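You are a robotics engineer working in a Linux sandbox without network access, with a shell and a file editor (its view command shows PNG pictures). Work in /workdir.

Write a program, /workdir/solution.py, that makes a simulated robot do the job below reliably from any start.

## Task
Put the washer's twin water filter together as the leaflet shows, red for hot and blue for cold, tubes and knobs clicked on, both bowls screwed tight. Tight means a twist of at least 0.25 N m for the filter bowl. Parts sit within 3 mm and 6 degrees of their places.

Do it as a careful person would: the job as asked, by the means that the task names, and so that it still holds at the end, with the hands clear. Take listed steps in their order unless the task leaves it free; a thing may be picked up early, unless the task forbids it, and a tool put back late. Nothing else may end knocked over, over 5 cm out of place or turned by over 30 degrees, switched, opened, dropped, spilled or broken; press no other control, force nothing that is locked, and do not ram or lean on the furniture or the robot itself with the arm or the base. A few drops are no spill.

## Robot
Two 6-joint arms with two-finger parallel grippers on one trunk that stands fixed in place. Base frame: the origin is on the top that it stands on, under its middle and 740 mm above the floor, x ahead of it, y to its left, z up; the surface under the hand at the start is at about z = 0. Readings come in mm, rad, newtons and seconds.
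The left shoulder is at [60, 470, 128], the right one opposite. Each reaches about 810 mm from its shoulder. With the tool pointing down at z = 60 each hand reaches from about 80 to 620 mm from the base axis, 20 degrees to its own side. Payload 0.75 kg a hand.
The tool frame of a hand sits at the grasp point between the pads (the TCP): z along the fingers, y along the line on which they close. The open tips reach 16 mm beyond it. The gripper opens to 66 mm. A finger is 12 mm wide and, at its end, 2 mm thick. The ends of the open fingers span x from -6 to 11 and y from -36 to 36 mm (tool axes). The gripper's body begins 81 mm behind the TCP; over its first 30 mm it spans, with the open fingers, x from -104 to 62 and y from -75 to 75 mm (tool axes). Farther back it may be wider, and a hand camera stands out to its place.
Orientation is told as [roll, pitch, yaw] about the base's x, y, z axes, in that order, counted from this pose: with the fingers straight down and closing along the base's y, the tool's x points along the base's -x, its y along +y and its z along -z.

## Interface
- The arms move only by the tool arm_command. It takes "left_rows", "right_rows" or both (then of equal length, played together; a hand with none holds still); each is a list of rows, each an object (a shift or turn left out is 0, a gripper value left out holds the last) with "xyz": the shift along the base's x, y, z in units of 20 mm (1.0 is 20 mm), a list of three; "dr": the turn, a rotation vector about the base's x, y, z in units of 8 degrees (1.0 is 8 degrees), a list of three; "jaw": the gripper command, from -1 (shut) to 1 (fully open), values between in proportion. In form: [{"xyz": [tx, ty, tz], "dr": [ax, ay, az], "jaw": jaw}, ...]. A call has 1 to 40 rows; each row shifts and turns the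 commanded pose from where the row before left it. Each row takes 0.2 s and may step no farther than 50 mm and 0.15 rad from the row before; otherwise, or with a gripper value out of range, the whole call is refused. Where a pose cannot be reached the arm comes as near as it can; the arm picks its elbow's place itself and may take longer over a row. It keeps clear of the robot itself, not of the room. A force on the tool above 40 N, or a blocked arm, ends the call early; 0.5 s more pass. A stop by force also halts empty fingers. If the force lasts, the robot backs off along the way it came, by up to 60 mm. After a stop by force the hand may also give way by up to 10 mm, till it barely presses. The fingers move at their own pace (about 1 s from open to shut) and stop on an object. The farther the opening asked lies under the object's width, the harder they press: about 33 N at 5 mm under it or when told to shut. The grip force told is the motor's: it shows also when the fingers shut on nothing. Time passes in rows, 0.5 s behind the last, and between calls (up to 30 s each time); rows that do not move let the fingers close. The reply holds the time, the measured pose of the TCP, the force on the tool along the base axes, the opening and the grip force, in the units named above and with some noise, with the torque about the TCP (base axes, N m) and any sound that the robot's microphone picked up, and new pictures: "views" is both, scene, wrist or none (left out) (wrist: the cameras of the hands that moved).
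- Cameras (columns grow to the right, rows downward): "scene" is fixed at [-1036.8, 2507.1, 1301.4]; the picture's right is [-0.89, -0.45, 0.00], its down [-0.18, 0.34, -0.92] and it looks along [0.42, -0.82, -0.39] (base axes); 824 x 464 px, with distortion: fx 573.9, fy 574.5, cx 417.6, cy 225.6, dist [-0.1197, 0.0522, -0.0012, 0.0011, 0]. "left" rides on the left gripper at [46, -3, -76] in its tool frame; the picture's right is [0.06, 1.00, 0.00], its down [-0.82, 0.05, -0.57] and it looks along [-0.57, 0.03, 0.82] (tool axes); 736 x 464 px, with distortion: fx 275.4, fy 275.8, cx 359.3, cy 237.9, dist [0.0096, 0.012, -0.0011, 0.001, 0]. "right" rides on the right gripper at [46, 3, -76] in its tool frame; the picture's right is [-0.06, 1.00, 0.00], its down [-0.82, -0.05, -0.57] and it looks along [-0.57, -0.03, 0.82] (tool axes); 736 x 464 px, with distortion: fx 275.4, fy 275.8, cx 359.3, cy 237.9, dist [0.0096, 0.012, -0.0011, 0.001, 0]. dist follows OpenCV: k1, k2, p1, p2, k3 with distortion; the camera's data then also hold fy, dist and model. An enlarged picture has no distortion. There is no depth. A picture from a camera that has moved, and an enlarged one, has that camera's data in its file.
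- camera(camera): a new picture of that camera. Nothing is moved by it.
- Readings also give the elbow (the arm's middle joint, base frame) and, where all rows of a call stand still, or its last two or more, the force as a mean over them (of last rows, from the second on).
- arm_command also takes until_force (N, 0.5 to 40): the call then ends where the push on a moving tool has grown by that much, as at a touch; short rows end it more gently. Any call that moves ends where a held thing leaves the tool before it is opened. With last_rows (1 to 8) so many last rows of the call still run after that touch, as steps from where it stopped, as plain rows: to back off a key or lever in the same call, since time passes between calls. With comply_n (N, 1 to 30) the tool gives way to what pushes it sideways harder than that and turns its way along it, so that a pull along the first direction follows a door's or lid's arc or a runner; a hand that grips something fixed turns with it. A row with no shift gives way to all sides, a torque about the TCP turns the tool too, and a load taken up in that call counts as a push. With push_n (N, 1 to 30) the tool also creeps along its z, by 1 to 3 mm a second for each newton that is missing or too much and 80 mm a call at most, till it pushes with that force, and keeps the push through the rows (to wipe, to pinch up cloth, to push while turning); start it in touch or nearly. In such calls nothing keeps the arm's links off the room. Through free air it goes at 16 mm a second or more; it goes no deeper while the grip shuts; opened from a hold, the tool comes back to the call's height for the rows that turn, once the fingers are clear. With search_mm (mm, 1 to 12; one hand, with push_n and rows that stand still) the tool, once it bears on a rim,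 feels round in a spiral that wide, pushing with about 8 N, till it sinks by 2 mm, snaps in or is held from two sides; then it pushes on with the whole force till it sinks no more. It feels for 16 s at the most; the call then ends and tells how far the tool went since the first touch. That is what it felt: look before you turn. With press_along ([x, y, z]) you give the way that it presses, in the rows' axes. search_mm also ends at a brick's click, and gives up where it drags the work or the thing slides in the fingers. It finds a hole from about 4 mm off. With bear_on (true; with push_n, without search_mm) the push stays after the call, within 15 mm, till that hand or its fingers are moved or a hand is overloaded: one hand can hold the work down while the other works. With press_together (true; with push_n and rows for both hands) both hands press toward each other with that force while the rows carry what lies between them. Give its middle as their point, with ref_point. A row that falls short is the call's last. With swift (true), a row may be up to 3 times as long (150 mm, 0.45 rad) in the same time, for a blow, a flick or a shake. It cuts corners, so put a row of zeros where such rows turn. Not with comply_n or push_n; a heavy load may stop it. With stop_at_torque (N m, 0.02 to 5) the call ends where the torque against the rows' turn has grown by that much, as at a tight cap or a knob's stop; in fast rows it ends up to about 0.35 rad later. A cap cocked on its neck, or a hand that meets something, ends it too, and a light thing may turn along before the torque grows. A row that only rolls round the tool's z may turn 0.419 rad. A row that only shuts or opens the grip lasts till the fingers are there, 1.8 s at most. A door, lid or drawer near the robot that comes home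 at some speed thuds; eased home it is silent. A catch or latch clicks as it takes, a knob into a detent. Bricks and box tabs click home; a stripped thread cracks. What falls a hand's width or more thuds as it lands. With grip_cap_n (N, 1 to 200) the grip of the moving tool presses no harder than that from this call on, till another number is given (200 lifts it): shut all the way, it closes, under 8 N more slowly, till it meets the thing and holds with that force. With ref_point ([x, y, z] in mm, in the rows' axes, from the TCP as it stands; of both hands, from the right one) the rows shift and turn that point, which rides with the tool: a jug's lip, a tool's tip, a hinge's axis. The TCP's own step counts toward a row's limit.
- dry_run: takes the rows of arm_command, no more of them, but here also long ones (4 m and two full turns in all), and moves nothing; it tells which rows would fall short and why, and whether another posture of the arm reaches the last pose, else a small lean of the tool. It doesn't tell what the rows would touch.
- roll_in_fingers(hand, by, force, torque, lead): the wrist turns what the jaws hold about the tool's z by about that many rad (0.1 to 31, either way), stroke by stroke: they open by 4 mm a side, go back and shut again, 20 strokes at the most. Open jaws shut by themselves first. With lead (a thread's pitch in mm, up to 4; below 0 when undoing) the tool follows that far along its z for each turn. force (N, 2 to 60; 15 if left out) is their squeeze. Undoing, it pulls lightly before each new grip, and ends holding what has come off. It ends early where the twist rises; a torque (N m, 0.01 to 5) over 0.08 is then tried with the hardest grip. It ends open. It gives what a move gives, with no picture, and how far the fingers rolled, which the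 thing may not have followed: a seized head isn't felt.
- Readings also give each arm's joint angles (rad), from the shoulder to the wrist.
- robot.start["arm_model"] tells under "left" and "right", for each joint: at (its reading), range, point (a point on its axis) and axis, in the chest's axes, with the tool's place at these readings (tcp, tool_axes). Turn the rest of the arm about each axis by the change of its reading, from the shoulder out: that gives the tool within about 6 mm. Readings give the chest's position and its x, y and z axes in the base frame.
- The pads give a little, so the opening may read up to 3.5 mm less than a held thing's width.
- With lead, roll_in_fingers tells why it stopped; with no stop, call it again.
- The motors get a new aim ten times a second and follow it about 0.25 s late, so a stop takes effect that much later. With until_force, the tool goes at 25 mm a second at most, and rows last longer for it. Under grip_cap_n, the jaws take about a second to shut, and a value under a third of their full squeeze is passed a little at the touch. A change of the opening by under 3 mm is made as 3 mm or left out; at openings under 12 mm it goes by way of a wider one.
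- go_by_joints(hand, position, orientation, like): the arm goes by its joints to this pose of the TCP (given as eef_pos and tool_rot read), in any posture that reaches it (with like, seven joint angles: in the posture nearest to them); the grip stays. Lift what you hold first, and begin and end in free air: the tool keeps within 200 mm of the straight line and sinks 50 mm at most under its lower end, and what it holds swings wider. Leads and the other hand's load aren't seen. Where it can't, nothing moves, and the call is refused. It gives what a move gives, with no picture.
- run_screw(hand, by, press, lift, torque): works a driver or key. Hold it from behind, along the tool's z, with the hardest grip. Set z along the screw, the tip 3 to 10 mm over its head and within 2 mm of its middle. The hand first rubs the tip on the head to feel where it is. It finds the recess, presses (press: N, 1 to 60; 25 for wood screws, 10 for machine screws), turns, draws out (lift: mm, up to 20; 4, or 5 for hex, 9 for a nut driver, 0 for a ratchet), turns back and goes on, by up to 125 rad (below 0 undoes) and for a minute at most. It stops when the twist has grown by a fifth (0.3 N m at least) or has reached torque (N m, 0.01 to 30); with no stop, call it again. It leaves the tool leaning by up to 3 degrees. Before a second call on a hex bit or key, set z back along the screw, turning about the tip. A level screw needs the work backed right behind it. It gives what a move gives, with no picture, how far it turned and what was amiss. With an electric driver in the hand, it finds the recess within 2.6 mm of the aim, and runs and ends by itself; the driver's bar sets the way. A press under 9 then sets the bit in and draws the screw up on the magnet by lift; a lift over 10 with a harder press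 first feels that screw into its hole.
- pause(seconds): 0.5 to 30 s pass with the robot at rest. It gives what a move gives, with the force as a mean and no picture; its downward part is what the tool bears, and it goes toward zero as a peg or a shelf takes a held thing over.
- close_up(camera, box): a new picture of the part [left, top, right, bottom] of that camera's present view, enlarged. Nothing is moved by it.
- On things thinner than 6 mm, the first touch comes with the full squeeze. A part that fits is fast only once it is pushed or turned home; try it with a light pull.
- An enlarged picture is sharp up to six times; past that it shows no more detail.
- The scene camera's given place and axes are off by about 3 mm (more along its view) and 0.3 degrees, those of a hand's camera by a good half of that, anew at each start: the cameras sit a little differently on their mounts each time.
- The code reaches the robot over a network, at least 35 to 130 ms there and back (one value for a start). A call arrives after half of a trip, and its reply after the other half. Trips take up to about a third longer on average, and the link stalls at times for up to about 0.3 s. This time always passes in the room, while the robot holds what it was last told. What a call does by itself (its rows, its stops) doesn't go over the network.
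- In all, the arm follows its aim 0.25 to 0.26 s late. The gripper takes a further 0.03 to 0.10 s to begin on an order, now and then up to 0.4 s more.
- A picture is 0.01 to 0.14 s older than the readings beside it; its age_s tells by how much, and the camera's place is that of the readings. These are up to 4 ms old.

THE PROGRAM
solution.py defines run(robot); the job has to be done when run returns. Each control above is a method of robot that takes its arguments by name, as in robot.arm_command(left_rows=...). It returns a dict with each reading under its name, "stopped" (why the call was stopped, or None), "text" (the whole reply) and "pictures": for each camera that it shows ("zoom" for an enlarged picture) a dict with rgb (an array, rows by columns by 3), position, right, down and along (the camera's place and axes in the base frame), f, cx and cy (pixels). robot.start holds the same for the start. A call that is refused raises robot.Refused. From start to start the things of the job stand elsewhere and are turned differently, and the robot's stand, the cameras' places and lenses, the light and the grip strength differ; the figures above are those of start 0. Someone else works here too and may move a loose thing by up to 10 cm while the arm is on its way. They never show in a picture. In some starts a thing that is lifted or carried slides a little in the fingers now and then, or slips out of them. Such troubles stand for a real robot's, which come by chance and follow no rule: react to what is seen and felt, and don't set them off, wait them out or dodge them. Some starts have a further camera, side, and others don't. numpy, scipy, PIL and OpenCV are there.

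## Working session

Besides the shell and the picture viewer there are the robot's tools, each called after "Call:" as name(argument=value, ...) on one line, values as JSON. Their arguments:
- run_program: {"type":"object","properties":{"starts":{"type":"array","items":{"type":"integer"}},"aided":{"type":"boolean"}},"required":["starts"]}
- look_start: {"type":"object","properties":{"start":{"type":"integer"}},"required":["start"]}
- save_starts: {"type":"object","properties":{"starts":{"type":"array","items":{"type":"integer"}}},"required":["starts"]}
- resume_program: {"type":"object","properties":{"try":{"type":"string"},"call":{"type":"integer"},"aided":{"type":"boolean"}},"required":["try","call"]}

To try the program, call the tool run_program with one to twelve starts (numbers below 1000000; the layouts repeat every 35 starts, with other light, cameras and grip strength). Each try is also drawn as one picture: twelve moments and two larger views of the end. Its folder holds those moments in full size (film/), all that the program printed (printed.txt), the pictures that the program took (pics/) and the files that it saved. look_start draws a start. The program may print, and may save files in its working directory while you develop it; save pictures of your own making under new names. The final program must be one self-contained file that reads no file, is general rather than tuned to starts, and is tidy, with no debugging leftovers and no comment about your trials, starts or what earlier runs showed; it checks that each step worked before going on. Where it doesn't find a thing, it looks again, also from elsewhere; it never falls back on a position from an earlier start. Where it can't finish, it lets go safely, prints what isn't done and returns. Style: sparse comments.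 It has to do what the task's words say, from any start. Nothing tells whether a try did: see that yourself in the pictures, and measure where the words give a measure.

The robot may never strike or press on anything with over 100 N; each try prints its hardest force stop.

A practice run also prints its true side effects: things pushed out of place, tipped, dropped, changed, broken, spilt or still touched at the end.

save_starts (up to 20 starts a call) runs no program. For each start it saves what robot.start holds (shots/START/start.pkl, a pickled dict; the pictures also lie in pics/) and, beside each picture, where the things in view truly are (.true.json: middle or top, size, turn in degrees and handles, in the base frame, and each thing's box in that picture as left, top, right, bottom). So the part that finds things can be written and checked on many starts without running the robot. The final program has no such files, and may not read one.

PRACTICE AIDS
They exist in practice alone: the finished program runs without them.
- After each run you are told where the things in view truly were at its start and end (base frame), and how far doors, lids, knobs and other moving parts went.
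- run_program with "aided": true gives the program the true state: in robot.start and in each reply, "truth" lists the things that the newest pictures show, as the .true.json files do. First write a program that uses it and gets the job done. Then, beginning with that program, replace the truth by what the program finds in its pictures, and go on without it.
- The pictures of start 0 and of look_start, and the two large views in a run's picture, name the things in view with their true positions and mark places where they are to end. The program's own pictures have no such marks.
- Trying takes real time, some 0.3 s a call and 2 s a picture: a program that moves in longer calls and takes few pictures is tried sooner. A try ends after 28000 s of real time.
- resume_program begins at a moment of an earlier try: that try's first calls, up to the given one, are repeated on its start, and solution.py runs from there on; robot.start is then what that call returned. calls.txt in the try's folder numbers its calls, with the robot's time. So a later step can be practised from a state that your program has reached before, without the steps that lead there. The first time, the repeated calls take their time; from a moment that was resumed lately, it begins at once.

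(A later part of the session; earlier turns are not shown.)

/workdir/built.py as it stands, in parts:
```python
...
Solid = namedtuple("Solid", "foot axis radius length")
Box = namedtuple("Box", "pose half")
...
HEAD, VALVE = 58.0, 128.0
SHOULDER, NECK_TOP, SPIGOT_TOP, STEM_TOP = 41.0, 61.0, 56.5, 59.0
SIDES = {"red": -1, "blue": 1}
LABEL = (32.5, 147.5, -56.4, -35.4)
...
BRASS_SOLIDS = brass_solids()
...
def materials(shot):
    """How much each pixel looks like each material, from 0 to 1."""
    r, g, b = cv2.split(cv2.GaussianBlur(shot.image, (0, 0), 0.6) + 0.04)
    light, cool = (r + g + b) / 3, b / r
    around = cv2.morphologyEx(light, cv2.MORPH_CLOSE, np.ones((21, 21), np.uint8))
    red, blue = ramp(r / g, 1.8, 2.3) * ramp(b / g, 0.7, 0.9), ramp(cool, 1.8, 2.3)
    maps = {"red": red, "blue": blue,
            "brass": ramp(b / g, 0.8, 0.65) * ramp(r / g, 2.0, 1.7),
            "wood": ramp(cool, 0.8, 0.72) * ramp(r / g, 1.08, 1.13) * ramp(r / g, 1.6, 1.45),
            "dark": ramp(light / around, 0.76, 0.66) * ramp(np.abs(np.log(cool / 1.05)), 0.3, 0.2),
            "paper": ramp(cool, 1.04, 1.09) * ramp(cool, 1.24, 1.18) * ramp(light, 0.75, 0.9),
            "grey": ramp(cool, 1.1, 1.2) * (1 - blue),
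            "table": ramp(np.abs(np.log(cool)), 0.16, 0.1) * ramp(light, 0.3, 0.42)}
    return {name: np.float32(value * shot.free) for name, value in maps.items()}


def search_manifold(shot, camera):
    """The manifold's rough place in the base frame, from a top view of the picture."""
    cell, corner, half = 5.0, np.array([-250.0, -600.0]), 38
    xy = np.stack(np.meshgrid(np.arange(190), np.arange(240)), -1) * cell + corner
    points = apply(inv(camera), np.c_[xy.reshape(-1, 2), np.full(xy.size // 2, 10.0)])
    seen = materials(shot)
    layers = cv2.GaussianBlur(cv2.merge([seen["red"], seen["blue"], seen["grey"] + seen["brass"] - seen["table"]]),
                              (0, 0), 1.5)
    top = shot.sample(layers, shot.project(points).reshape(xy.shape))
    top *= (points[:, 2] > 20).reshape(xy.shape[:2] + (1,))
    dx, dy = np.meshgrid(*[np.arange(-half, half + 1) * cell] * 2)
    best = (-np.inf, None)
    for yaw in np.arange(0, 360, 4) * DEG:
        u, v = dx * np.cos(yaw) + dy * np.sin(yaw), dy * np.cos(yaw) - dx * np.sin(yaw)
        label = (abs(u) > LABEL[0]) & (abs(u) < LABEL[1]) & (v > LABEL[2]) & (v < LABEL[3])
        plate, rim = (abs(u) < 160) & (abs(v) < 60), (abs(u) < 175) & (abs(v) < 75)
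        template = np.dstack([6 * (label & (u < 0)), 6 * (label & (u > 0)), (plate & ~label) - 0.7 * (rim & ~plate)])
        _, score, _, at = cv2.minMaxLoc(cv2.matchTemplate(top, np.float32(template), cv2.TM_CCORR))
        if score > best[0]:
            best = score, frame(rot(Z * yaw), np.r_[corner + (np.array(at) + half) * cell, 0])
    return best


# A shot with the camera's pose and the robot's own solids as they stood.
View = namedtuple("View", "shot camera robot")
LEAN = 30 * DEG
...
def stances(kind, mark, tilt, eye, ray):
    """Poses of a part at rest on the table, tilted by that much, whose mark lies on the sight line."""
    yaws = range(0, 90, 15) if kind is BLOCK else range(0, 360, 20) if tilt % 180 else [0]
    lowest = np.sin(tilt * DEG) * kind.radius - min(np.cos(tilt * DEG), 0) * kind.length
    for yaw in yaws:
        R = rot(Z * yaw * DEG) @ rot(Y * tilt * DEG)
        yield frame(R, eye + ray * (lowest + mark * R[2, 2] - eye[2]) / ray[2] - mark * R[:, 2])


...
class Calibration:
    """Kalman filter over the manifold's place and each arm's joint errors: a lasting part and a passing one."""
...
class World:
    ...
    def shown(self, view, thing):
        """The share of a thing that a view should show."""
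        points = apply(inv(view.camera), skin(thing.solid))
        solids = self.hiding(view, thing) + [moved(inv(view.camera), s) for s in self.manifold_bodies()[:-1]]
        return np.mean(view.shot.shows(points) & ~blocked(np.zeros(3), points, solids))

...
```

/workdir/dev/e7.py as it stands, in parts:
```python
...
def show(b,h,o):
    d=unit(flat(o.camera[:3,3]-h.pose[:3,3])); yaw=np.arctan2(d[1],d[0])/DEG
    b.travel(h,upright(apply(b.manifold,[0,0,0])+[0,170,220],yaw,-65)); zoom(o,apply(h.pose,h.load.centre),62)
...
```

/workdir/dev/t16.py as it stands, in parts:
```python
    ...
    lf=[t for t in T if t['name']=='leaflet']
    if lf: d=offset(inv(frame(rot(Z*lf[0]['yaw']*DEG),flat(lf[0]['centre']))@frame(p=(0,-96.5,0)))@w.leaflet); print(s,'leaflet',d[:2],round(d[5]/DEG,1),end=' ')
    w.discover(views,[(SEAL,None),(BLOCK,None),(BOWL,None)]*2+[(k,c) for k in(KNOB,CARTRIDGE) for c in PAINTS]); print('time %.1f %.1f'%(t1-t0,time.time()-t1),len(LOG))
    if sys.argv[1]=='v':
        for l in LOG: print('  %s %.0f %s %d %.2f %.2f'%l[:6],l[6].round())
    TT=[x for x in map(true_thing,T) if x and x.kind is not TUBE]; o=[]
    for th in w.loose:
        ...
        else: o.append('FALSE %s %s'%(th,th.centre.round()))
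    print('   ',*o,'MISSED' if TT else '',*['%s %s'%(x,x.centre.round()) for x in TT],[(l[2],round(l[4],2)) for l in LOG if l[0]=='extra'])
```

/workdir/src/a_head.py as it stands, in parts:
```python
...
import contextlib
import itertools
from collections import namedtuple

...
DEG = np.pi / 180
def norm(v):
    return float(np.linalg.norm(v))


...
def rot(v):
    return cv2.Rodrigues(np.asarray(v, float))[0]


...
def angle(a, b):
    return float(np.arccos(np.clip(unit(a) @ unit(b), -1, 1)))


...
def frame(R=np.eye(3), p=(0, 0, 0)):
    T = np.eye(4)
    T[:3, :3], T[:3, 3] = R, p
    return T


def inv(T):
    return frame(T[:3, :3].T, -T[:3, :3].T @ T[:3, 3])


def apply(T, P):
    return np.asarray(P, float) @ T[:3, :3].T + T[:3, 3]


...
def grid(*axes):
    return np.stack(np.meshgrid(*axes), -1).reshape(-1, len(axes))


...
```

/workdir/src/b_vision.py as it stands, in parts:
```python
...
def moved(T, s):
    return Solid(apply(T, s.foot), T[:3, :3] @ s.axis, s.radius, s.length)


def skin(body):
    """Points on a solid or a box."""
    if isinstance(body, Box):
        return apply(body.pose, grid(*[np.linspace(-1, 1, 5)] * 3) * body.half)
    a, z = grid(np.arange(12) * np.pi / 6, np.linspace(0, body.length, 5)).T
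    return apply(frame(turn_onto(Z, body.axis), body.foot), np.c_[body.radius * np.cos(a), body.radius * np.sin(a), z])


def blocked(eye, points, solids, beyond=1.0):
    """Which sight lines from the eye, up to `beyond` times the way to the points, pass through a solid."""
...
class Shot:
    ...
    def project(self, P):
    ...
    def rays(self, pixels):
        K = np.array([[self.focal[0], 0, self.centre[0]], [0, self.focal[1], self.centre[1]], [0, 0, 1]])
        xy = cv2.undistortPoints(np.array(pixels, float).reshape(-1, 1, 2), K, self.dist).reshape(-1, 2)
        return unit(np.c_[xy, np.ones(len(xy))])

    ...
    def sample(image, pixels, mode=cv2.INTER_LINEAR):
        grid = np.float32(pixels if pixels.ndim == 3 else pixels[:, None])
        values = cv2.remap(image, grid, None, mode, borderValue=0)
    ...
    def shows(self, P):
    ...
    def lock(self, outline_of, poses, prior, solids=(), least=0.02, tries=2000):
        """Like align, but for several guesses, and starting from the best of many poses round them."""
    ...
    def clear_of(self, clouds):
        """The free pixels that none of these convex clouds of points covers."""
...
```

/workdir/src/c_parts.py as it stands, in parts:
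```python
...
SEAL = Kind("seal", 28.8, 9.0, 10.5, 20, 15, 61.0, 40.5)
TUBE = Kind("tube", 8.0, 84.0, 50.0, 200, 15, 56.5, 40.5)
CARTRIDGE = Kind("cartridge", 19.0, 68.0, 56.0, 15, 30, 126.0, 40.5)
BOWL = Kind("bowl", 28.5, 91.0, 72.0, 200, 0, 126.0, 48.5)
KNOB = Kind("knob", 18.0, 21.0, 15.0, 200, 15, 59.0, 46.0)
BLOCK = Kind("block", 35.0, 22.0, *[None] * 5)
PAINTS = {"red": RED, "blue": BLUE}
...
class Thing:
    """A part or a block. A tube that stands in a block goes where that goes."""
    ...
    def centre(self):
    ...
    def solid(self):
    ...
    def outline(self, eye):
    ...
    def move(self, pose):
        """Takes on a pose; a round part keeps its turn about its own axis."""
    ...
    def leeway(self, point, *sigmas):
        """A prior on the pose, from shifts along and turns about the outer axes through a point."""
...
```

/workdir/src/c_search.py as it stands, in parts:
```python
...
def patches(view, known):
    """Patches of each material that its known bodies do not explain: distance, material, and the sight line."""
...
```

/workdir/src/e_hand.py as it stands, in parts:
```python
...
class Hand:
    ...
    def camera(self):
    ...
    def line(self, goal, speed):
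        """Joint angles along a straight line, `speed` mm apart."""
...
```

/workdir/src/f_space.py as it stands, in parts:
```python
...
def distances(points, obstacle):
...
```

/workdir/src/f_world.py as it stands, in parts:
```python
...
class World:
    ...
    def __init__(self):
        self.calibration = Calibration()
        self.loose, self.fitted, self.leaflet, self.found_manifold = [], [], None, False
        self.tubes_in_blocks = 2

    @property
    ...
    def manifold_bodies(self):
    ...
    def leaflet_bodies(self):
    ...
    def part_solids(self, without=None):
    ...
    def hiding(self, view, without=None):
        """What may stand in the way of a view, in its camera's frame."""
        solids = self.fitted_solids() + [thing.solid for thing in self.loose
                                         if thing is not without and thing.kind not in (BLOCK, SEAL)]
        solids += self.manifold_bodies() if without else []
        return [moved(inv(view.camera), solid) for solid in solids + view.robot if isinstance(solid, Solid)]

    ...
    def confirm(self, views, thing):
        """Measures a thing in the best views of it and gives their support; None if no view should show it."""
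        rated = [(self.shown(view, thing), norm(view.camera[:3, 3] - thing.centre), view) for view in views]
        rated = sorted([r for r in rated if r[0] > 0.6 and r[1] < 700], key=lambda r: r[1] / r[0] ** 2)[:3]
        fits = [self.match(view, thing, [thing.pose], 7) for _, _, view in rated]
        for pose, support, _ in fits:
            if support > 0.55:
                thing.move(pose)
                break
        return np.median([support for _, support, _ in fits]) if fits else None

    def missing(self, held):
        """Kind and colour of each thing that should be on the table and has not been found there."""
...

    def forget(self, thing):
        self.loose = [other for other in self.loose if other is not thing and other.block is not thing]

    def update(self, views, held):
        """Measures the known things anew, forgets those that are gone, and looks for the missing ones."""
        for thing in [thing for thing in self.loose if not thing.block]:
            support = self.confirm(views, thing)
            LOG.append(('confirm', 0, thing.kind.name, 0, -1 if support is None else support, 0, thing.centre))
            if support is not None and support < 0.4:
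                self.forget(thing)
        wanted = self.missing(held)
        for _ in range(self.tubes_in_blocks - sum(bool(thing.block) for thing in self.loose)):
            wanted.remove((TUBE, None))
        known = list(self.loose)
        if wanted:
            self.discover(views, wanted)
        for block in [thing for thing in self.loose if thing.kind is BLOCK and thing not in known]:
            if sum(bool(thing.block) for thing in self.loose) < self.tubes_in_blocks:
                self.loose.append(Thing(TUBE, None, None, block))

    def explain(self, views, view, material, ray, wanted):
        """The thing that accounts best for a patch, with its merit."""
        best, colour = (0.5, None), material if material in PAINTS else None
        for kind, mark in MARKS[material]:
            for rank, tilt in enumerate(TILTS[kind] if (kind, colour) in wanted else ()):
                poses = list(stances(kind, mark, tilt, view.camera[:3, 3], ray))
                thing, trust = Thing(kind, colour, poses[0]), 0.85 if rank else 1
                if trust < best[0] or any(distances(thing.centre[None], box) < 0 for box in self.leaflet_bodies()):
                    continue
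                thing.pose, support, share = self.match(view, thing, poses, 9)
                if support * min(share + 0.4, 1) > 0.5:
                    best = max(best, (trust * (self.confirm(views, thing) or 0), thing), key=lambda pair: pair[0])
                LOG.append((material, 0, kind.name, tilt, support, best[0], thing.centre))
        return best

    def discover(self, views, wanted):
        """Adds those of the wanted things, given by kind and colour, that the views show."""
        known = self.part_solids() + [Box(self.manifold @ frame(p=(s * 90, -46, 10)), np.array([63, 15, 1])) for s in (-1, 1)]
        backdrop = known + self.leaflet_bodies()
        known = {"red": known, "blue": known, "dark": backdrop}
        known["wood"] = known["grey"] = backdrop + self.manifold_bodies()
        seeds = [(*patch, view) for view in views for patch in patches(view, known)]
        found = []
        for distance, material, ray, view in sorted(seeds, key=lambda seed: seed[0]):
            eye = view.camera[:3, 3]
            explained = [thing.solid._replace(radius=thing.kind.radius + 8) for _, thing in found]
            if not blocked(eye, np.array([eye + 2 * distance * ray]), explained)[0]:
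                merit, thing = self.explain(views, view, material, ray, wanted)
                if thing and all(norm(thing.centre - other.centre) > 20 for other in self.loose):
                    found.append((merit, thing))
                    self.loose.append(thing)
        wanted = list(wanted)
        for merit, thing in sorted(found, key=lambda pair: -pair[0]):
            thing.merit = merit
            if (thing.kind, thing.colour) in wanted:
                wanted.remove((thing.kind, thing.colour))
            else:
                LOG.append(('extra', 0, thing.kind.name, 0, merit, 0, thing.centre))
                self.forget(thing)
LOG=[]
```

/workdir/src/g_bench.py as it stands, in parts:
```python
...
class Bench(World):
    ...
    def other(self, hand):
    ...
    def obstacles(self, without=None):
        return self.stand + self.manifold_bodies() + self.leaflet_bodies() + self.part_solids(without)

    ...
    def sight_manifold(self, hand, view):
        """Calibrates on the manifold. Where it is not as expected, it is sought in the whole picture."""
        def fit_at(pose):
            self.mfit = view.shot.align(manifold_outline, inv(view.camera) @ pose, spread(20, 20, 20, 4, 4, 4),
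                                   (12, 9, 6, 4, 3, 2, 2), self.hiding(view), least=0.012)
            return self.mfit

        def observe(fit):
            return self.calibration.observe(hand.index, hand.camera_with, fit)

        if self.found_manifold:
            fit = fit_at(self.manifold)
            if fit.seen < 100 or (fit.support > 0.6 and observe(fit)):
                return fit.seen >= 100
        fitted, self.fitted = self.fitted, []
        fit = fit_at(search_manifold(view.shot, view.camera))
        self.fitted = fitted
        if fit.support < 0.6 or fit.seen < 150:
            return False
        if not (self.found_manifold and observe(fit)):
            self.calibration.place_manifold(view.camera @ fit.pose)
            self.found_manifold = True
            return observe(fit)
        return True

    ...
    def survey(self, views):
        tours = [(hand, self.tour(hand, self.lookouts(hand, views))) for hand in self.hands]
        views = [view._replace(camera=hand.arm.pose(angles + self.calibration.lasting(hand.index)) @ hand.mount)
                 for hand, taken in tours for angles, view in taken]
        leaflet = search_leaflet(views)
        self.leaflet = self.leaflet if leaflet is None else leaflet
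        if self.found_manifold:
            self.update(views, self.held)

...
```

```bash
cd /workdir; python3 - <<'E'
p='/workdir/src/f_world.py'; s=open(p).read()
s=s.replace("        self.tubes_in_blocks = 2\n","")
a=s.index('    def update('); b=s.index('    def explain(')
s=s[:a]+'''    def update(self, views, held):
        """Measures the known things anew and looks for missing ones. One view alone does not rule a thing out."""
        supports = {thing: self.confirm(views, thing) for thing in self.loose if not thing.block}
        doubted = [thing for thing in self.loose if supports[thing.block or thing] < 0.4]
        LOG.extend(('confirm', 0, t.kind.name, 0, s, 0, t.centre) for t, s in supports.items())
        self.loose = [thing for thing in self.loose if thing not in doubted]
        if self.missing(held):
            self.discover(views, self.missing(held))
        for thing in doubted if len(views) == 1 else ():
            if (thing.kind, thing.colour) in self.missing(held) and (not thing.block or thing.block in self.loose):
                self.loose.append(thing)

'''+s[b:]
a=s.index('    def forget('); b=s.index('    def update(')
s=s[:a]+s[b:]
s=s.replace('''gives their support; None if no view should show it."""''','''gives their support, NaN if no view should show it."""''').replace("if fits else None","if fits else np.nan")
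s=s.replace("(self.confirm(views, thing) or 0)","np.nan_to_num(self.confirm(views, thing))")
a=s.index('    def discover(')
s=s[:a]+'''    def discover(self, views, wanted):
        """Adds those of the wanted things, given by kind and colour, that the views show."""
        labels = [Box(self.manifold @ frame(p=(s * 90, -46, 10)), np.array([63, 15, 1])) for s in (-1, 1)]
        known = dict.fromkeys(PAINTS, self.part_solids() + labels)
        known["dark"] = known["red"] + self.leaflet_bodies()
        known["wood"] = known["grey"] = known["dark"] + self.manifold_bodies()
        seeds = [(*patch, view) for view in views for patch in patches(view, known)]
        before, merits = list(self.loose), {}

        def add(merit, thing):
            if thing and all(norm(thing.centre - other.centre) > 20 for other in self.loose):
                merits[thing] = thing.merit = merit
                self.loose.append(thing)

        for distance, material, ray, view in sorted(seeds, key=lambda seed: (seed[1] == "dark", seed[0])):
            eye = view.camera[:3, 3]
            explained = [thing.solid._replace(radius=thing.kind.radius + 8) for thing in merits]
            if not blocked(eye, np.array([eye + 2 * distance * ray]), explained)[0]:
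                add(*self.explain(views, view, material, ray, wanted))
        for block in [thing for thing in self.loose if thing.kind is BLOCK and (TUBE, None) in wanted]:
            support = self.confirm(views, Thing(TUBE, None, None, block))
            LOG.append(('intube', 0, 'tube', 0, support, 0, block.centre))
            if support > 0.3:
                add(support + 0.3, Thing(TUBE, None, None, block))
        self.loose = before
        for thing in sorted(merits, key=lambda thing: (thing.kind is TUBE, -merits[thing])):
            if (thing.kind, thing.colour) in wanted and (not thing.block or thing.block in self.loose):
                wanted.remove((thing.kind, thing.colour))
                self.loose.append(thing)
            else: LOG.append(('extra', 0, thing.kind.name, 0, merits[thing], 0, thing.centre))
LOG=[]
'''
s=s.replace('''        solids += self.manifold_bodies() if without else []
''','''        if without:
            solids += self.manifold_bodies() + ([without.block.solid._replace(radius=26)] if without.block else [])
''')
s=s.replace('''        for pose, support, _ in fits:
            if support > 0.55:
                thing.move(pose)
                break
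''','''        for pose in [pose for pose, support, _ in fits if support > 0.55][:1]:
            thing.move(pose)
''')
open(p,'w').write(s)
p='dev/t16.py'; s=open(p).read()
s=s.replace("[(SEAL,None),(BLOCK,None),(BOWL,None)]*2+[(k,c) for k in(KNOB,CARTRIDGE) for c in PAINTS]","w.missing([])").replace(" if x and x.kind is not TUBE"," if x")
s=s.replace("if l[0]=='extra'","if l[0] in('extra','intube')")
open(p,'w').write(s)
E
cd dev; python3 t16.py q 38 45 48 53 55 > /tmp/o1 & cd /workdir/dev; python3 t16.py q 57 59 62 64 68 > /tmp/o2; wait; cat /tmp/o1 /tmp/o2 | sed 's/np.float64//g'
```

```text
38 leaflet [-0.66 -2.82] -1.0 time 1.7 13.6 104
    kn 1.00 9/0 kn 0.91 6/0 bl 0.91 7/0 bl 0.91 5/0 se 0.90 7/0 bo 0.79 7/0 bo 0.75 9/1 se 0.73 8/0 ca 0.73 8/1 ca 0.69 5/0 FALSE tube [ 276. -199.    8.] FALSE tube [ 291. -137.    8.] MISSED tube [445. 405.  42.] tube [ 248. -265.   42.] [('tube', nan), ('tube', nan)]
45 leaflet [-0.86 -1.68] -1.0 time 1.7 23.0 189
    kn 0.98 5/0 bl 0.98 4/0 bo 0.94 5/1 bl 0.91 3/0 se 0.85 4/0 ca 0.76 1/1 kn 0.75 10/38 se 0.74 1/0 ca 0.72 3/0 bo 0.69 4/0 FALSE tube [170.  25.   8.] FALSE tube [355. -96.   8.] MISSED tube [382. 357.  42.] tube [ 293. -331.   42.] [('tube', nan), ('tube', nan), ('tube', (0.55)), ('tube', (0.51))]
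48 leaflet [-0.24 -4.52] -1.0 time 2.6 20.3 165
    kn 1.00 7/0 bl 0.90 7/0 se 0.89 4/0 kn 0.88 7/0 se 0.88 8/0 bl 0.86 6/0 bo 0.85 7/1 ca 0.77 8/1 ca 0.76 4/1 bo 0.63 6/1 FALSE tube [ 206. -124.    7.] FALSE tube [268. 134.   8.] MISSED tube [364. 344.  42.] tube [ 215. -386.   42.] [('tube', nan), ('tube', nan)]
53 leaflet [3.52 2.23] -1.0 time 2.6 22.6 192
    kn 1.00 5/0 bl 0.99 5/0 ca 0.98 4/0 se 0.96 1/0 se 0.92 3/0 kn 0.91 2/0 bl 0.88 4/0 bo 0.80 3/0 bo 0.74 4/1 ca 0.71 2/0 FALSE tube [112.  36.   8.] FALSE tube [161.  84.   8.] MISSED tube [231. 322.  42.] tube [ 307. -257.   42.] [('tube', nan), ('tube', nan)]
55 leaflet [-3.41 -2.17] 0.0 time 3.5 13.2 99
    kn 1.00 7/0 se 1.00 4/0 se 1.00 3/0 bo 0.93 5/1 bl 0.92 5/0 kn 0.88 4/0 bo 0.88 5/1 bl 0.83 4/0 ca 0.70 5/1 ca 0.68 4/1 FALSE tube [293.  61.   8.] FALSE tube [ 151. -161.    7.] MISSED tube [376. 413.  42.] tube [ 397. -195.   42.] [('tube', nan), ('tube', nan), ('tube', (0.58))]
57 leaflet [-3.56  2.52] 0.0 time 1.7 19.7 144
    kn 1.00 5/0 kn 1.00 2/0 se 0.95 2/0 se 0.94 4/0 bl 0.91 7/0 bl 0.88 1/0 bo 0.79 5/1 ca 0.78 3/0 ca 0.71 7/0 bo 0.70 1/0 FALSE tube [344. 120.   8.] FALSE tube [237. 114.   8.] MISSED tube [348. 311.  42.] tube [ 482. -328.   42.] [('tube', nan), ('tube', nan), ('tube', (0.53)), ('tube', (0.51))]
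59 leaflet [3.  3.5] 0.0 time 1.6 19.4 163
    kn 1.00 6/0 kn 0.98 2/0 se 0.93 7/0 se 0.92 7/0 bl 0.91 9/0 bl 0.88 4/0 ca 0.78 11/0 ca 0.73 5/0 bo 0.69 6/1 bo 0.67 11/1 FALSE tube [ 162. -194.    8.] FALSE tube [ 678. -409.    8.] MISSED tube [349. 293.  42.] tube [ 377. -416.   42.] [('tube', nan), ('tube', nan), ('tube', (0.51))]
time 0.7 22.3 174
    kn 1.00 5/0 kn 1.00 13/0 se 1.00 12/0 bl 0.90 13/0 se 0.85 5/0 bl 0.85 8/0 bo 0.81 11/1 ca 0.73 9/0 bo 0.68 9/1 ca 0.66 11/0 FALSE tube [ 343. -242.    8.] FALSE tube [ 285. -294.    8.] MISSED tube [383. 318.  42.] tube [ 352. -384.   42.] [('tube', nan), ('tube', nan)]
64 leaflet [ 0.42 -1.91] -1.0 time 0.7 16.8 128
    kn 1.00 2/0 bl 0.94 1/0 se 0.93 1/0 bl 0.89 3/0 se 0.89 3/0 bo 0.86 2/1 kn 0.78 4/0 ca 0.74 3/0 ca 0.72 2/1 bo 0.65 3/1 FALSE tube [345. 216.   8.] FALSE tube [311. -39.   8.] MISSED tube [285. 359.  42.] tube [ 399. -387.   42.] [('tube', nan), ('tube', nan), ('tube', (0.53)), ('tube', (0.5))]
68 leaflet [-9.18 -2.15] 1.0 time 1.1 17.7 127
    kn 1.00 12/0 kn 0.92 8/0 bl 0.92 12/0 se 0.88 7/0 bl 0.83 8/0 bo 0.80 12/3 bo 0.79 6/1 ca 0.76 14/0 ca 0.73 6/1 se 0.69 6/0 FALSE tube [309. -25.   8.] tu 0.57 8/0 MISSED tube [314. 408.  42.] [('tube', nan), ('tube', nan), ('tube', (0.56)), ('tube', (0.52))]/workdir/built.py:1032: RuntimeWarning: invalid value encountered in arccos
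  resting = abs(pose[2, 3] - poses[0][2, 3]) < 16 and abs(np.arccos(pose[2, 2]) - np.arccos(poses[0][2, 2])) < 0.2
```

```bash
cd /workdir; cat > src/c_search.py <<'E'


def ramp(value, low, high):
    return np.clip((value - low) / (high - low), 0, 1)


@functools.lru_cache(20)
def materials(shot):
    """How much each pixel looks like each material, from 0 to 1."""
    r, g, b = cv2.split(cv2.GaussianBlur(shot.image, (0, 0), 0.6) + 0.04)
    light, cool = (r + g + b) / 3, b / r
    around = cv2.morphologyEx(light, cv2.MORPH_CLOSE, np.ones((21, 21), np.uint8))
    red, blue = ramp(r / g, 1.8, 2.3) * ramp(b / g, 0.7, 0.9), ramp(cool, 1.8, 2.3)
    maps = {"red": red, "blue": blue,
            "brass": ramp(b / g, 0.8, 0.65) * ramp(r / g, 2.0, 1.7),
            "wood": ramp(cool, 0.8, 0.72) * ramp(r / g, 1.08, 1.13) * ramp(r / g, 1.6, 1.45),
            "dark": ramp(light / around, 0.76, 0.66) * ramp(np.abs(np.log(cool / 1.05)), 0.3, 0.2),
            "paper": ramp(cool, 1.04, 1.09) * ramp(cool, 1.24, 1.18) * ramp(light, 0.75, 0.9),
            "grey": ramp(cool, 1.1, 1.2) * (1 - blue),
            "table": ramp(np.abs(np.log(cool)), 0.16, 0.1) * ramp(light, 0.3, 0.42)}
    return {name: np.float32(value * shot.free) for name, value in maps.items()}


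# A shot with the camera's pose and the robot's own bodies as they stood.
View = namedtuple("View", "shot camera robot")


def search_manifold(view):
    """The manifold's rough place in the base frame, from a top view of the picture."""
    cell, corner, half = 5.0, np.array([-250.0, -600.0]), 38
    points = apply(inv(view.camera), grid(np.arange(190), np.arange(240), [2]) * cell + np.r_[corner, 0])
    seen = materials(view.shot)
    layers = cv2.merge([seen["red"], seen["blue"], seen["grey"] + seen["brass"] - seen["table"]])
    top = view.shot.sample(cv2.GaussianBlur(layers, (0, 0), 1.5), view.shot.project(points).reshape(240, 190, 2))
    top *= (points[:, 2] > 20).reshape(240, 190, 1)
    dx, dy = np.meshgrid(*[np.arange(-half, half + 1) * cell] * 2)
    best = (-np.inf, None)
    for yaw in np.arange(0, 360, 4) * DEG:
        u, v = dx * np.cos(yaw) + dy * np.sin(yaw), dy * np.cos(yaw) - dx * np.sin(yaw)
        label = (abs(u) > LABEL[0]) & (abs(u) < LABEL[1]) & (v > LABEL[2]) & (v < LABEL[3])
        plate, rim = (abs(u) < 160) & (abs(v) < 60), (abs(u) < 175) & (abs(v) < 75)
        template = np.dstack([6 * (label & (u < 0)), 6 * (label & (u > 0)), (plate & ~label) - 0.7 * (rim & ~plate)])
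        _, score, _, at = cv2.minMaxLoc(cv2.matchTemplate(top, np.float32(template), cv2.TM_CCORR))
        if score > best[0]:
            best = score, frame(rot(Z * yaw), np.r_[corner + (np.array(at) + half) * cell, 0])
    return best[1]


LEAFLET_FACE = frame(rot(-X * 30 * DEG))


def search_leaflet(views):
    """The leaflet with its stand, as a box. It leans back and faces the robot from the far side of the table."""
    u, h = np.linspace(-195, 195, 14), np.linspace(20, 230, 8)
    inner = apply(LEAFLET_FACE, np.r_[grid(u, [0], [8, 25]), grid([-202, -185, 185, 202], [0], h)])
    outer = np.r_[grid(u, [-8, -25], [0]), apply(LEAFLET_FACE, grid([-235, -218, 218, 235], [0], h))]
    papers = [cv2.GaussianBlur(materials(view.shot)["paper"] - 0.5 * view.shot.free, (0, 0), 2) for view in views]

    def score(x, y, yaw):
        places, total = grid(x, y, [0]), 0
        points = (np.r_[inner, outer] @ rot(Z * yaw).T + places[:, None]).reshape(-1, 3)
        for view, paper in zip(views, papers):
            P = apply(inv(view.camera), points)
            pixels = view.shot.project(P).reshape(len(places), -1, 2)
            total = total + view.shot.sample(paper, pixels) * (P[:, 2] > 20).reshape(len(places), -1)
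        total = np.subtract(*np.split(total, 2, axis=1)).mean(1)
        return total.max(), *places[total.argmax(), :2], yaw

    best = max(score(np.arange(280, 680, 20), np.arange(-320, 321, 20), yaw) for yaw in np.arange(-114, -65, 8) * DEG)
    fine = np.arange(-20, 21, 4)
    merit, x, y, yaw = max(score(best[1] + fine, best[2] + fine, best[3] + k * DEG) for k in range(-6, 7))
    middle = frame(rot(Z * yaw), (x, y, 0)) @ LEAFLET_FACE @ frame(p=(0, 145, 153))
    return [Box(middle, np.array([216, 150, 158]))] if merit > 0.5 else []


# For each material: the kinds that show it, with the height along the part of the middle of that patch.
MARKS = {"wood": [(BLOCK, 16)], "red": [(KNOB, 15), (CARTRIDGE, 65)], "blue": [(KNOB, 15), (CARTRIDGE, 65)],
         "grey": [(BOWL, 52)], "dark": [(SEAL, 5), (TUBE, 45)]}
# The tilts at which each kind can rest, the usual one first.
TILTS = {SEAL: [0], TUBE: [90, 0], CARTRIDGE: [0, 90], BOWL: [90, 0, 180], KNOB: [0, 180, 90, 38], BLOCK: [0]}


def patches(view, material, known):
    """Patches of a material that the known bodies do not explain, by their distance and sight line."""
    shot = view.shot
    clear = shot.clear_of([apply(inv(view.camera), skin(body)) for body in known + view.robot])
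    mask = np.uint8(materials(shot)[material] * clear > 0.5)
    _, _, stats, middles = cv2.connectedComponentsWithStats(cv2.morphologyEx(mask, cv2.MORPH_CLOSE, np.ones((3, 3))))
    for pixels, middle in zip(stats[1:, 4], middles[1:]):
        ray = view.camera[:3, :3] @ shot.rays(middle)[0]
        distance = (view.camera[2, 3] - 20) / max(-ray[2], 1e-3)
        x, y, _ = view.camera[:3, 3] + distance * ray
        area = pixels * (distance / shot.focal[0]) ** 2
        if distance < 800 and -130 < x < 700 and abs(y) < 650 and 250 < area < 16000:
            yield distance, ray


def stances(kind, mark, tilt, eye, ray):
    """Poses of a part at rest on the table, tilted by that much, whose mark lies on the sight line."""
    yaws = range(0, 90, 15) if kind is BLOCK else range(0, 360, 20) if tilt % 180 else [0]
    lowest = np.sin(tilt * DEG) * kind.radius - min(np.cos(tilt * DEG), 0) * kind.length
    for yaw in yaws:
        R = rot(Z * yaw * DEG) @ rot(Y * tilt * DEG)
        yield frame(R, eye + ray * (lowest + mark * R[2, 2] - eye[2]) / ray[2] - mark * R[:, 2])
E
cat > src/f_world.py <<'E'


STEPS = [(kind, colour) for kind in (SEAL, TUBE, CARTRIDGE, BOWL, KNOB) for colour in SIDES]


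def seat_of(kind, colour):
    return frame(p=(SIDES[colour] * (VALVE if kind is KNOB else HEAD), 0, kind.seat))


def part_for(kind, colour):
    return kind, colour if kind in (CARTRIDGE, KNOB) else None


class World:
    """What stands on the table, and how it is found in views."""

    def __init__(self):
        self.calibration, self.found_manifold = Calibration(), False
        self.loose, self.fitted, self.leaflet = [], [], []

    @property
    def manifold(self):
        return self.calibration.manifold()

    def manifold_bodies(self):
        stems = [Solid(s * VALVE * X, Z, 4, STEM_TOP) for s in (-1, 1)]
        bodies = [moved(self.manifold, solid) for solid in BRASS_SOLIDS + stems]
        return bodies + [Box(self.manifold @ frame(p=5 * Z), np.array([160, 60, 5]))] if self.found_manifold else []

    def parts(self, without=None):
        fitted = [Thing(kind, colour, self.manifold @ seat_of(kind, colour)) for kind, colour in self.fitted]
        return fitted + [thing for thing in self.loose if thing is not without]

    def hiding(self, view, thing=None):
        """What may hide a thing, or else the manifold, in the camera's frame."""
        solids = view.robot + [other.solid for other in self.parts(thing) if other.kind not in (BLOCK, SEAL)]
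        solids += self.manifold_bodies() if thing else []
        return [moved(inv(view.camera), solid) for solid in solids if isinstance(solid, Solid)]

    def missing(self, held):
        """Kind and colour of each thing that should be on the table and has not been found there."""
        wanted = [part_for(*step) for step in STEPS if step not in self.fitted] + [(BLOCK, None)] * 2
        for thing in self.loose + held:
            wanted.remove(part_for(thing.kind, thing.colour))
        return wanted

    def match(self, view, thing, poses, play):
        """Fits a resting thing near one of these poses: its pose, the support, and the share of it in view."""
        guess = Thing(thing.kind, None, poses[0])
        prior = guess.leeway(guess.centre, play, play, 0.7, 0.5, 0.5, 8)
        solids = self.hiding(view, thing)
        solids += [moved(inv(view.camera), thing.block.solid._replace(radius=26))] if thing.block else []
        fit = view.shot.lock(thing.outline, [inv(view.camera) @ pose for pose in poses], prior, solids)
        pose = view.camera @ fit.pose
        rests = abs(pose[2, 3] - guess.pose[2, 3]) < 16 and abs(angle(pose[:3, 2], Z) - angle(guess.axis, Z)) < 0.2
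        return pose, fit.support * rests, fit.seen / len(thing.outline(inv(fit.pose)[:3, 3]).points)

    def shown(self, view, thing):
        """The share of a thing that a view should show."""
        points = apply(inv(view.camera), skin(thing.solid))
        return np.mean(view.shot.shows(points) & ~blocked(np.zeros(3), points, self.hiding(view, thing)))

    def confirm(self, views, thing):
        """Measures a thing in the best views of it and gives their support, NaN if no view should show it."""
        rated = [(self.shown(view, thing), norm(view.camera[:3, 3] - thing.centre), view) for view in views]
        rated = sorted([r for r in rated if r[0] > 0.6 and r[1] < 700], key=lambda r: r[1] / r[0] ** 2)[:3]
        fits = [self.match(view, thing, [thing.pose], 7) for _, _, view in rated]
        good = [pose for pose, support, _ in fits if support > 0.55]
        if good and not thing.block:
            thing.move(good[0])
        return np.median([support for _, support, _ in fits]) if fits else np.nan

    def explain(self, views, view, material, ray, wanted):
        """The wanted thing that accounts best for a patch, with its merit."""
        best, colour = (0.5, None), material if material in PAINTS else None
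        for kind, mark in MARKS[material]:
            for rank, tilt in enumerate(TILTS[kind] if (kind, colour) in wanted else ()):
                poses = list(stances(kind, mark, tilt, view.camera[:3, 3], ray))
                thing, trust = Thing(kind, colour, poses[0]), 0.85 if rank else 1
                if trust < best[0] or any(distances(thing.centre[None], box) < 0 for box in self.leaflet):
                    continue
                thing.pose, support, share = self.match(view, thing, poses, 9)
                if support * min(share + 0.4, 1) > 0.5:
                    best = max(best, (trust * self.confirm(views, thing), thing), key=lambda pair: pair[0])
                LOG.append((material, 0, kind.name, tilt, support, best[0], thing.centre))
        return best

    def candidates(self, views, material, wanted):
        """Things that account for the patches of a material, each with its merit."""
        known = [thing.solid for thing in self.parts()]
        known += [Box(self.manifold @ frame(p=(s * 90, -46, 10)), np.array([63, 15, 1])) for s in (-1, 1)]
        known += [] if material in PAINTS else self.leaflet
        known += self.manifold_bodies() if material in ("wood", "grey") else []
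        seeds, found = [(*patch, view) for view in views for patch in patches(view, material, known)], []
        for distance, ray, view in sorted(seeds, key=lambda seed: seed[0]):
            eye = view.camera[:3, 3]
            explained = [thing.solid._replace(radius=thing.kind.radius + 8) for _, thing in found]
            if not blocked(eye, np.array([eye + 2 * distance * ray]), explained)[0]:
                found += [pair for pair in [self.explain(views, view, material, ray, wanted)] if pair[1]]
        return found

    def adopt(self, found, held):
        for merit, thing in sorted(found, key=lambda pair: -pair[0]):
            thing.merit = merit
            alone = all(norm(thing.centre - other.centre) > 20 for other in self.parts())
            if alone and (thing.kind, thing.colour) in self.missing(held):
                self.loose.append(thing)
            else: LOG.append(('extra', 0, thing.kind.name, 0, merit, 0, thing.centre))

    def update(self, views, held):
        """Measures the known things anew and looks for missing ones. One view alone does not rule a thing out."""
        supports = {thing: self.confirm(views, thing) for thing in self.loose if not thing.block}
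        doubted = [thing for thing in self.loose if supports[thing.block or thing] < 0.4]
        LOG.extend(('confirm', 0, t.kind.name, 0, s, 0, t.centre) for t, s in supports.items())
        self.loose = [thing for thing in self.loose if thing not in doubted]
        for material, marks in MARKS.items():
            wanted = self.missing(held)
            if any((kind, material if material in PAINTS else None) in wanted for kind, _ in marks):
                self.adopt(self.candidates(views, material, wanted), held)
            if material == "wood" and (TUBE, None) in wanted:
                tubes = [Thing(TUBE, None, None, thing) for thing in self.loose if thing.kind is BLOCK]
                rated = [(self.confirm(views, tube), tube) for tube in tubes]
                LOG.extend(('intube', 0, 'tube', 0, s, 0, t.centre) for s, t in rated)
                self.adopt([pair for pair in rated if pair[0] > 0.3], held)
        if len(views) == 1:
            self.adopt([(0, thing) for thing in doubted if not thing.block], held)
            self.adopt([(0, thing) for thing in doubted if thing.block in self.loose], held)
LOG=[]
E
python3 - <<'E'
p='/workdir/src/a_head.py'; s=open(p).read()
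s=s.replace("import itertools\n","import functools\nimport itertools\n")
open(p,'w').write(s)
p='/workdir/src/g_bench.py'; s=open(p).read()
s=s.replace("self.leaflet_bodies() + self.part_solids(without)","self.leaflet + [thing.solid for thing in self.parts(without)]")
s=s.replace("search_manifold(view.shot, view.camera)","search_manifold(view)")
s=s.replace('''        leaflet = search_leaflet(views)
        self.leaflet = self.leaflet if leaflet is None else leaflet
''','''        self.leaflet = self.leaflet or search_leaflet(views)
''')
open(p,'w').write(s)
p='/workdir/dev/t16.py'; s=open(p).read()
s=s.replace("w.discover(views,w.missing([]))","w.update(views,[])").replace("@w.leaflet)","@w.leaflet[0].pose@frame(p=(0,-145,-153))@inv(LEAFLET_FACE))")
open(p,'w').write(s)
E
cd dev; python3 t16.py q 38 45 48 53 55 > /tmp/o1 & cd /workdir/dev; python3 t16.py q 57 59 62 64 68 > /tmp/o2; wait; cat /tmp/o1 /tmp/o2 | sed 's/np.float64//g'
```

```text
38 leaflet [-0.66 -2.82] -1.0 time 2.2 9.7 68
    bl 0.91 5/0 bl 0.89 7/0 tu 0.76 7/0 tu 0.70 5/0 kn 1.00 9/0 ca 0.69 5/0 kn 0.91 6/0 ca 0.73 8/1 bo 0.79 7/0 bo 0.75 9/1 se 0.90 7/0 se 0.73 8/0  [('tube', (0.7)), ('tube', (0.76))]
45 leaflet [-0.86 -1.68] -1.0 time 0.8 13.4 98
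    bl 0.98 4/0 bl 0.91 3/0 tu 0.64 3/0 tu 0.58 4/0 kn 0.98 5/0 ca 0.72 3/0 ca 0.76 1/1 kn 0.75 10/38 bo 0.94 5/1 bo 0.69 4/0 se 0.85 4/0 se 0.74 1/0  [('tube', (0.58)), ('tube', (0.64))]
48 leaflet [-0.24 -4.52] -1.0 time 2.3 12.9 92
    bl 0.90 7/0 bl 0.86 6/0 tu 0.83 7/0 tu 0.64 6/0 kn 1.00 7/0 ca 0.76 4/1 kn 0.88 7/0 ca 0.77 8/1 bo 0.85 7/1 bo 0.63 6/1 se 0.89 4/0 se 0.88 8/0  [('tube', (0.83)), ('tube', (0.64))]
53 leaflet [3.52 2.23] -1.0 time 1.2 12.2 93
    bl 0.99 5/0 bl 0.88 4/0 tu 0.86 5/0 tu 0.81 4/0 kn 0.91 2/0 ca 0.71 2/0 kn 1.00 5/0 ca 0.98 4/0 bo 0.81 3/0 bo 0.74 4/1 se 0.96 1/0 se 0.92 3/0  [('tube', (0.86)), ('tube', (0.81))]
55 leaflet [-3.41 -2.17] 0.0 time 0.7 9.6 65
    bl 0.92 5/0 bl 0.83 4/0 tu 0.92 4/0 tu 0.77 5/0 kn 1.00 7/0 ca 0.70 5/1 kn 0.88 4/0 ca 0.68 4/1 bo 0.93 5/1 bo 0.88 5/1 se 1.00 4/0 se 1.00 3/0  [('tube', (0.77)), ('tube', (0.92))]
57 leaflet [-3.56  2.52] 0.0 time 2.2 12.5 82
    bl 0.91 7/0 bl 0.88 1/0 tu 0.78 7/0 tu 0.75 1/0 kn 1.00 2/0 ca 0.71 7/0 kn 1.00 5/0 ca 0.78 3/0 bo 0.79 5/1 bo 0.70 1/0 se 0.95 2/0 se 0.94 4/0  [('tube', (0.78)), ('tube', (0.75))]
59 leaflet [3.  3.5] 0.0 time 1.5 11.8 88
    bl 0.91 9/0 bl 0.88 4/0 tu 0.73 9/0 tu 0.73 4/0 kn 1.00 6/0 ca 0.73 5/0 kn 0.98 2/0 ca 0.78 11/0 bo 0.69 6/1 bo 0.67 11/1 se 0.93 7/0 se 0.92 7/0  [('tube', (0.73)), ('tube', (0.73))]
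time 3.8 15.0 93
    bl 0.90 13/0 bl 0.85 8/0 tu 0.68 8/0 tu 0.43 13/0 kn 1.00 13/0 ca 0.73 9/0 kn 1.00 5/0 ca 0.66 11/0 bo 0.81 11/1 bo 0.68 9/1 se 1.00 12/0 se 0.85 5/0  [('tube', (0.43)), ('tube', (0.68))]
64 leaflet [ 0.42 -1.91] -1.0 time 3.3 11.9 75
    bl 0.94 1/0 bl 0.89 3/0 tu 0.81 3/0 tu 0.69 1/0 kn 1.00 2/0 ca 0.74 3/0 kn 0.78 4/0 ca 0.72 2/1 bo 0.86 2/1 bo 0.65 3/1 se 0.93 1/0 se 0.89 3/0  [('tube', (0.69)), ('tube', (0.81))]
68 leaflet [-9.18 -2.15] 1.0 time 1.1 10.6 76
    bl 0.92 12/0 bl 0.83 8/0 tu 0.89 8/0 tu 0.80 12/0 kn 1.00 12/0 ca 0.73 6/1 kn 0.92 8/0 ca 0.76 14/0 bo 0.80 12/3 bo 0.79 6/1 se 0.88 7/0 se 0.69 6/0  [('tube', (0.8)), ('tube', (0.89))]
```

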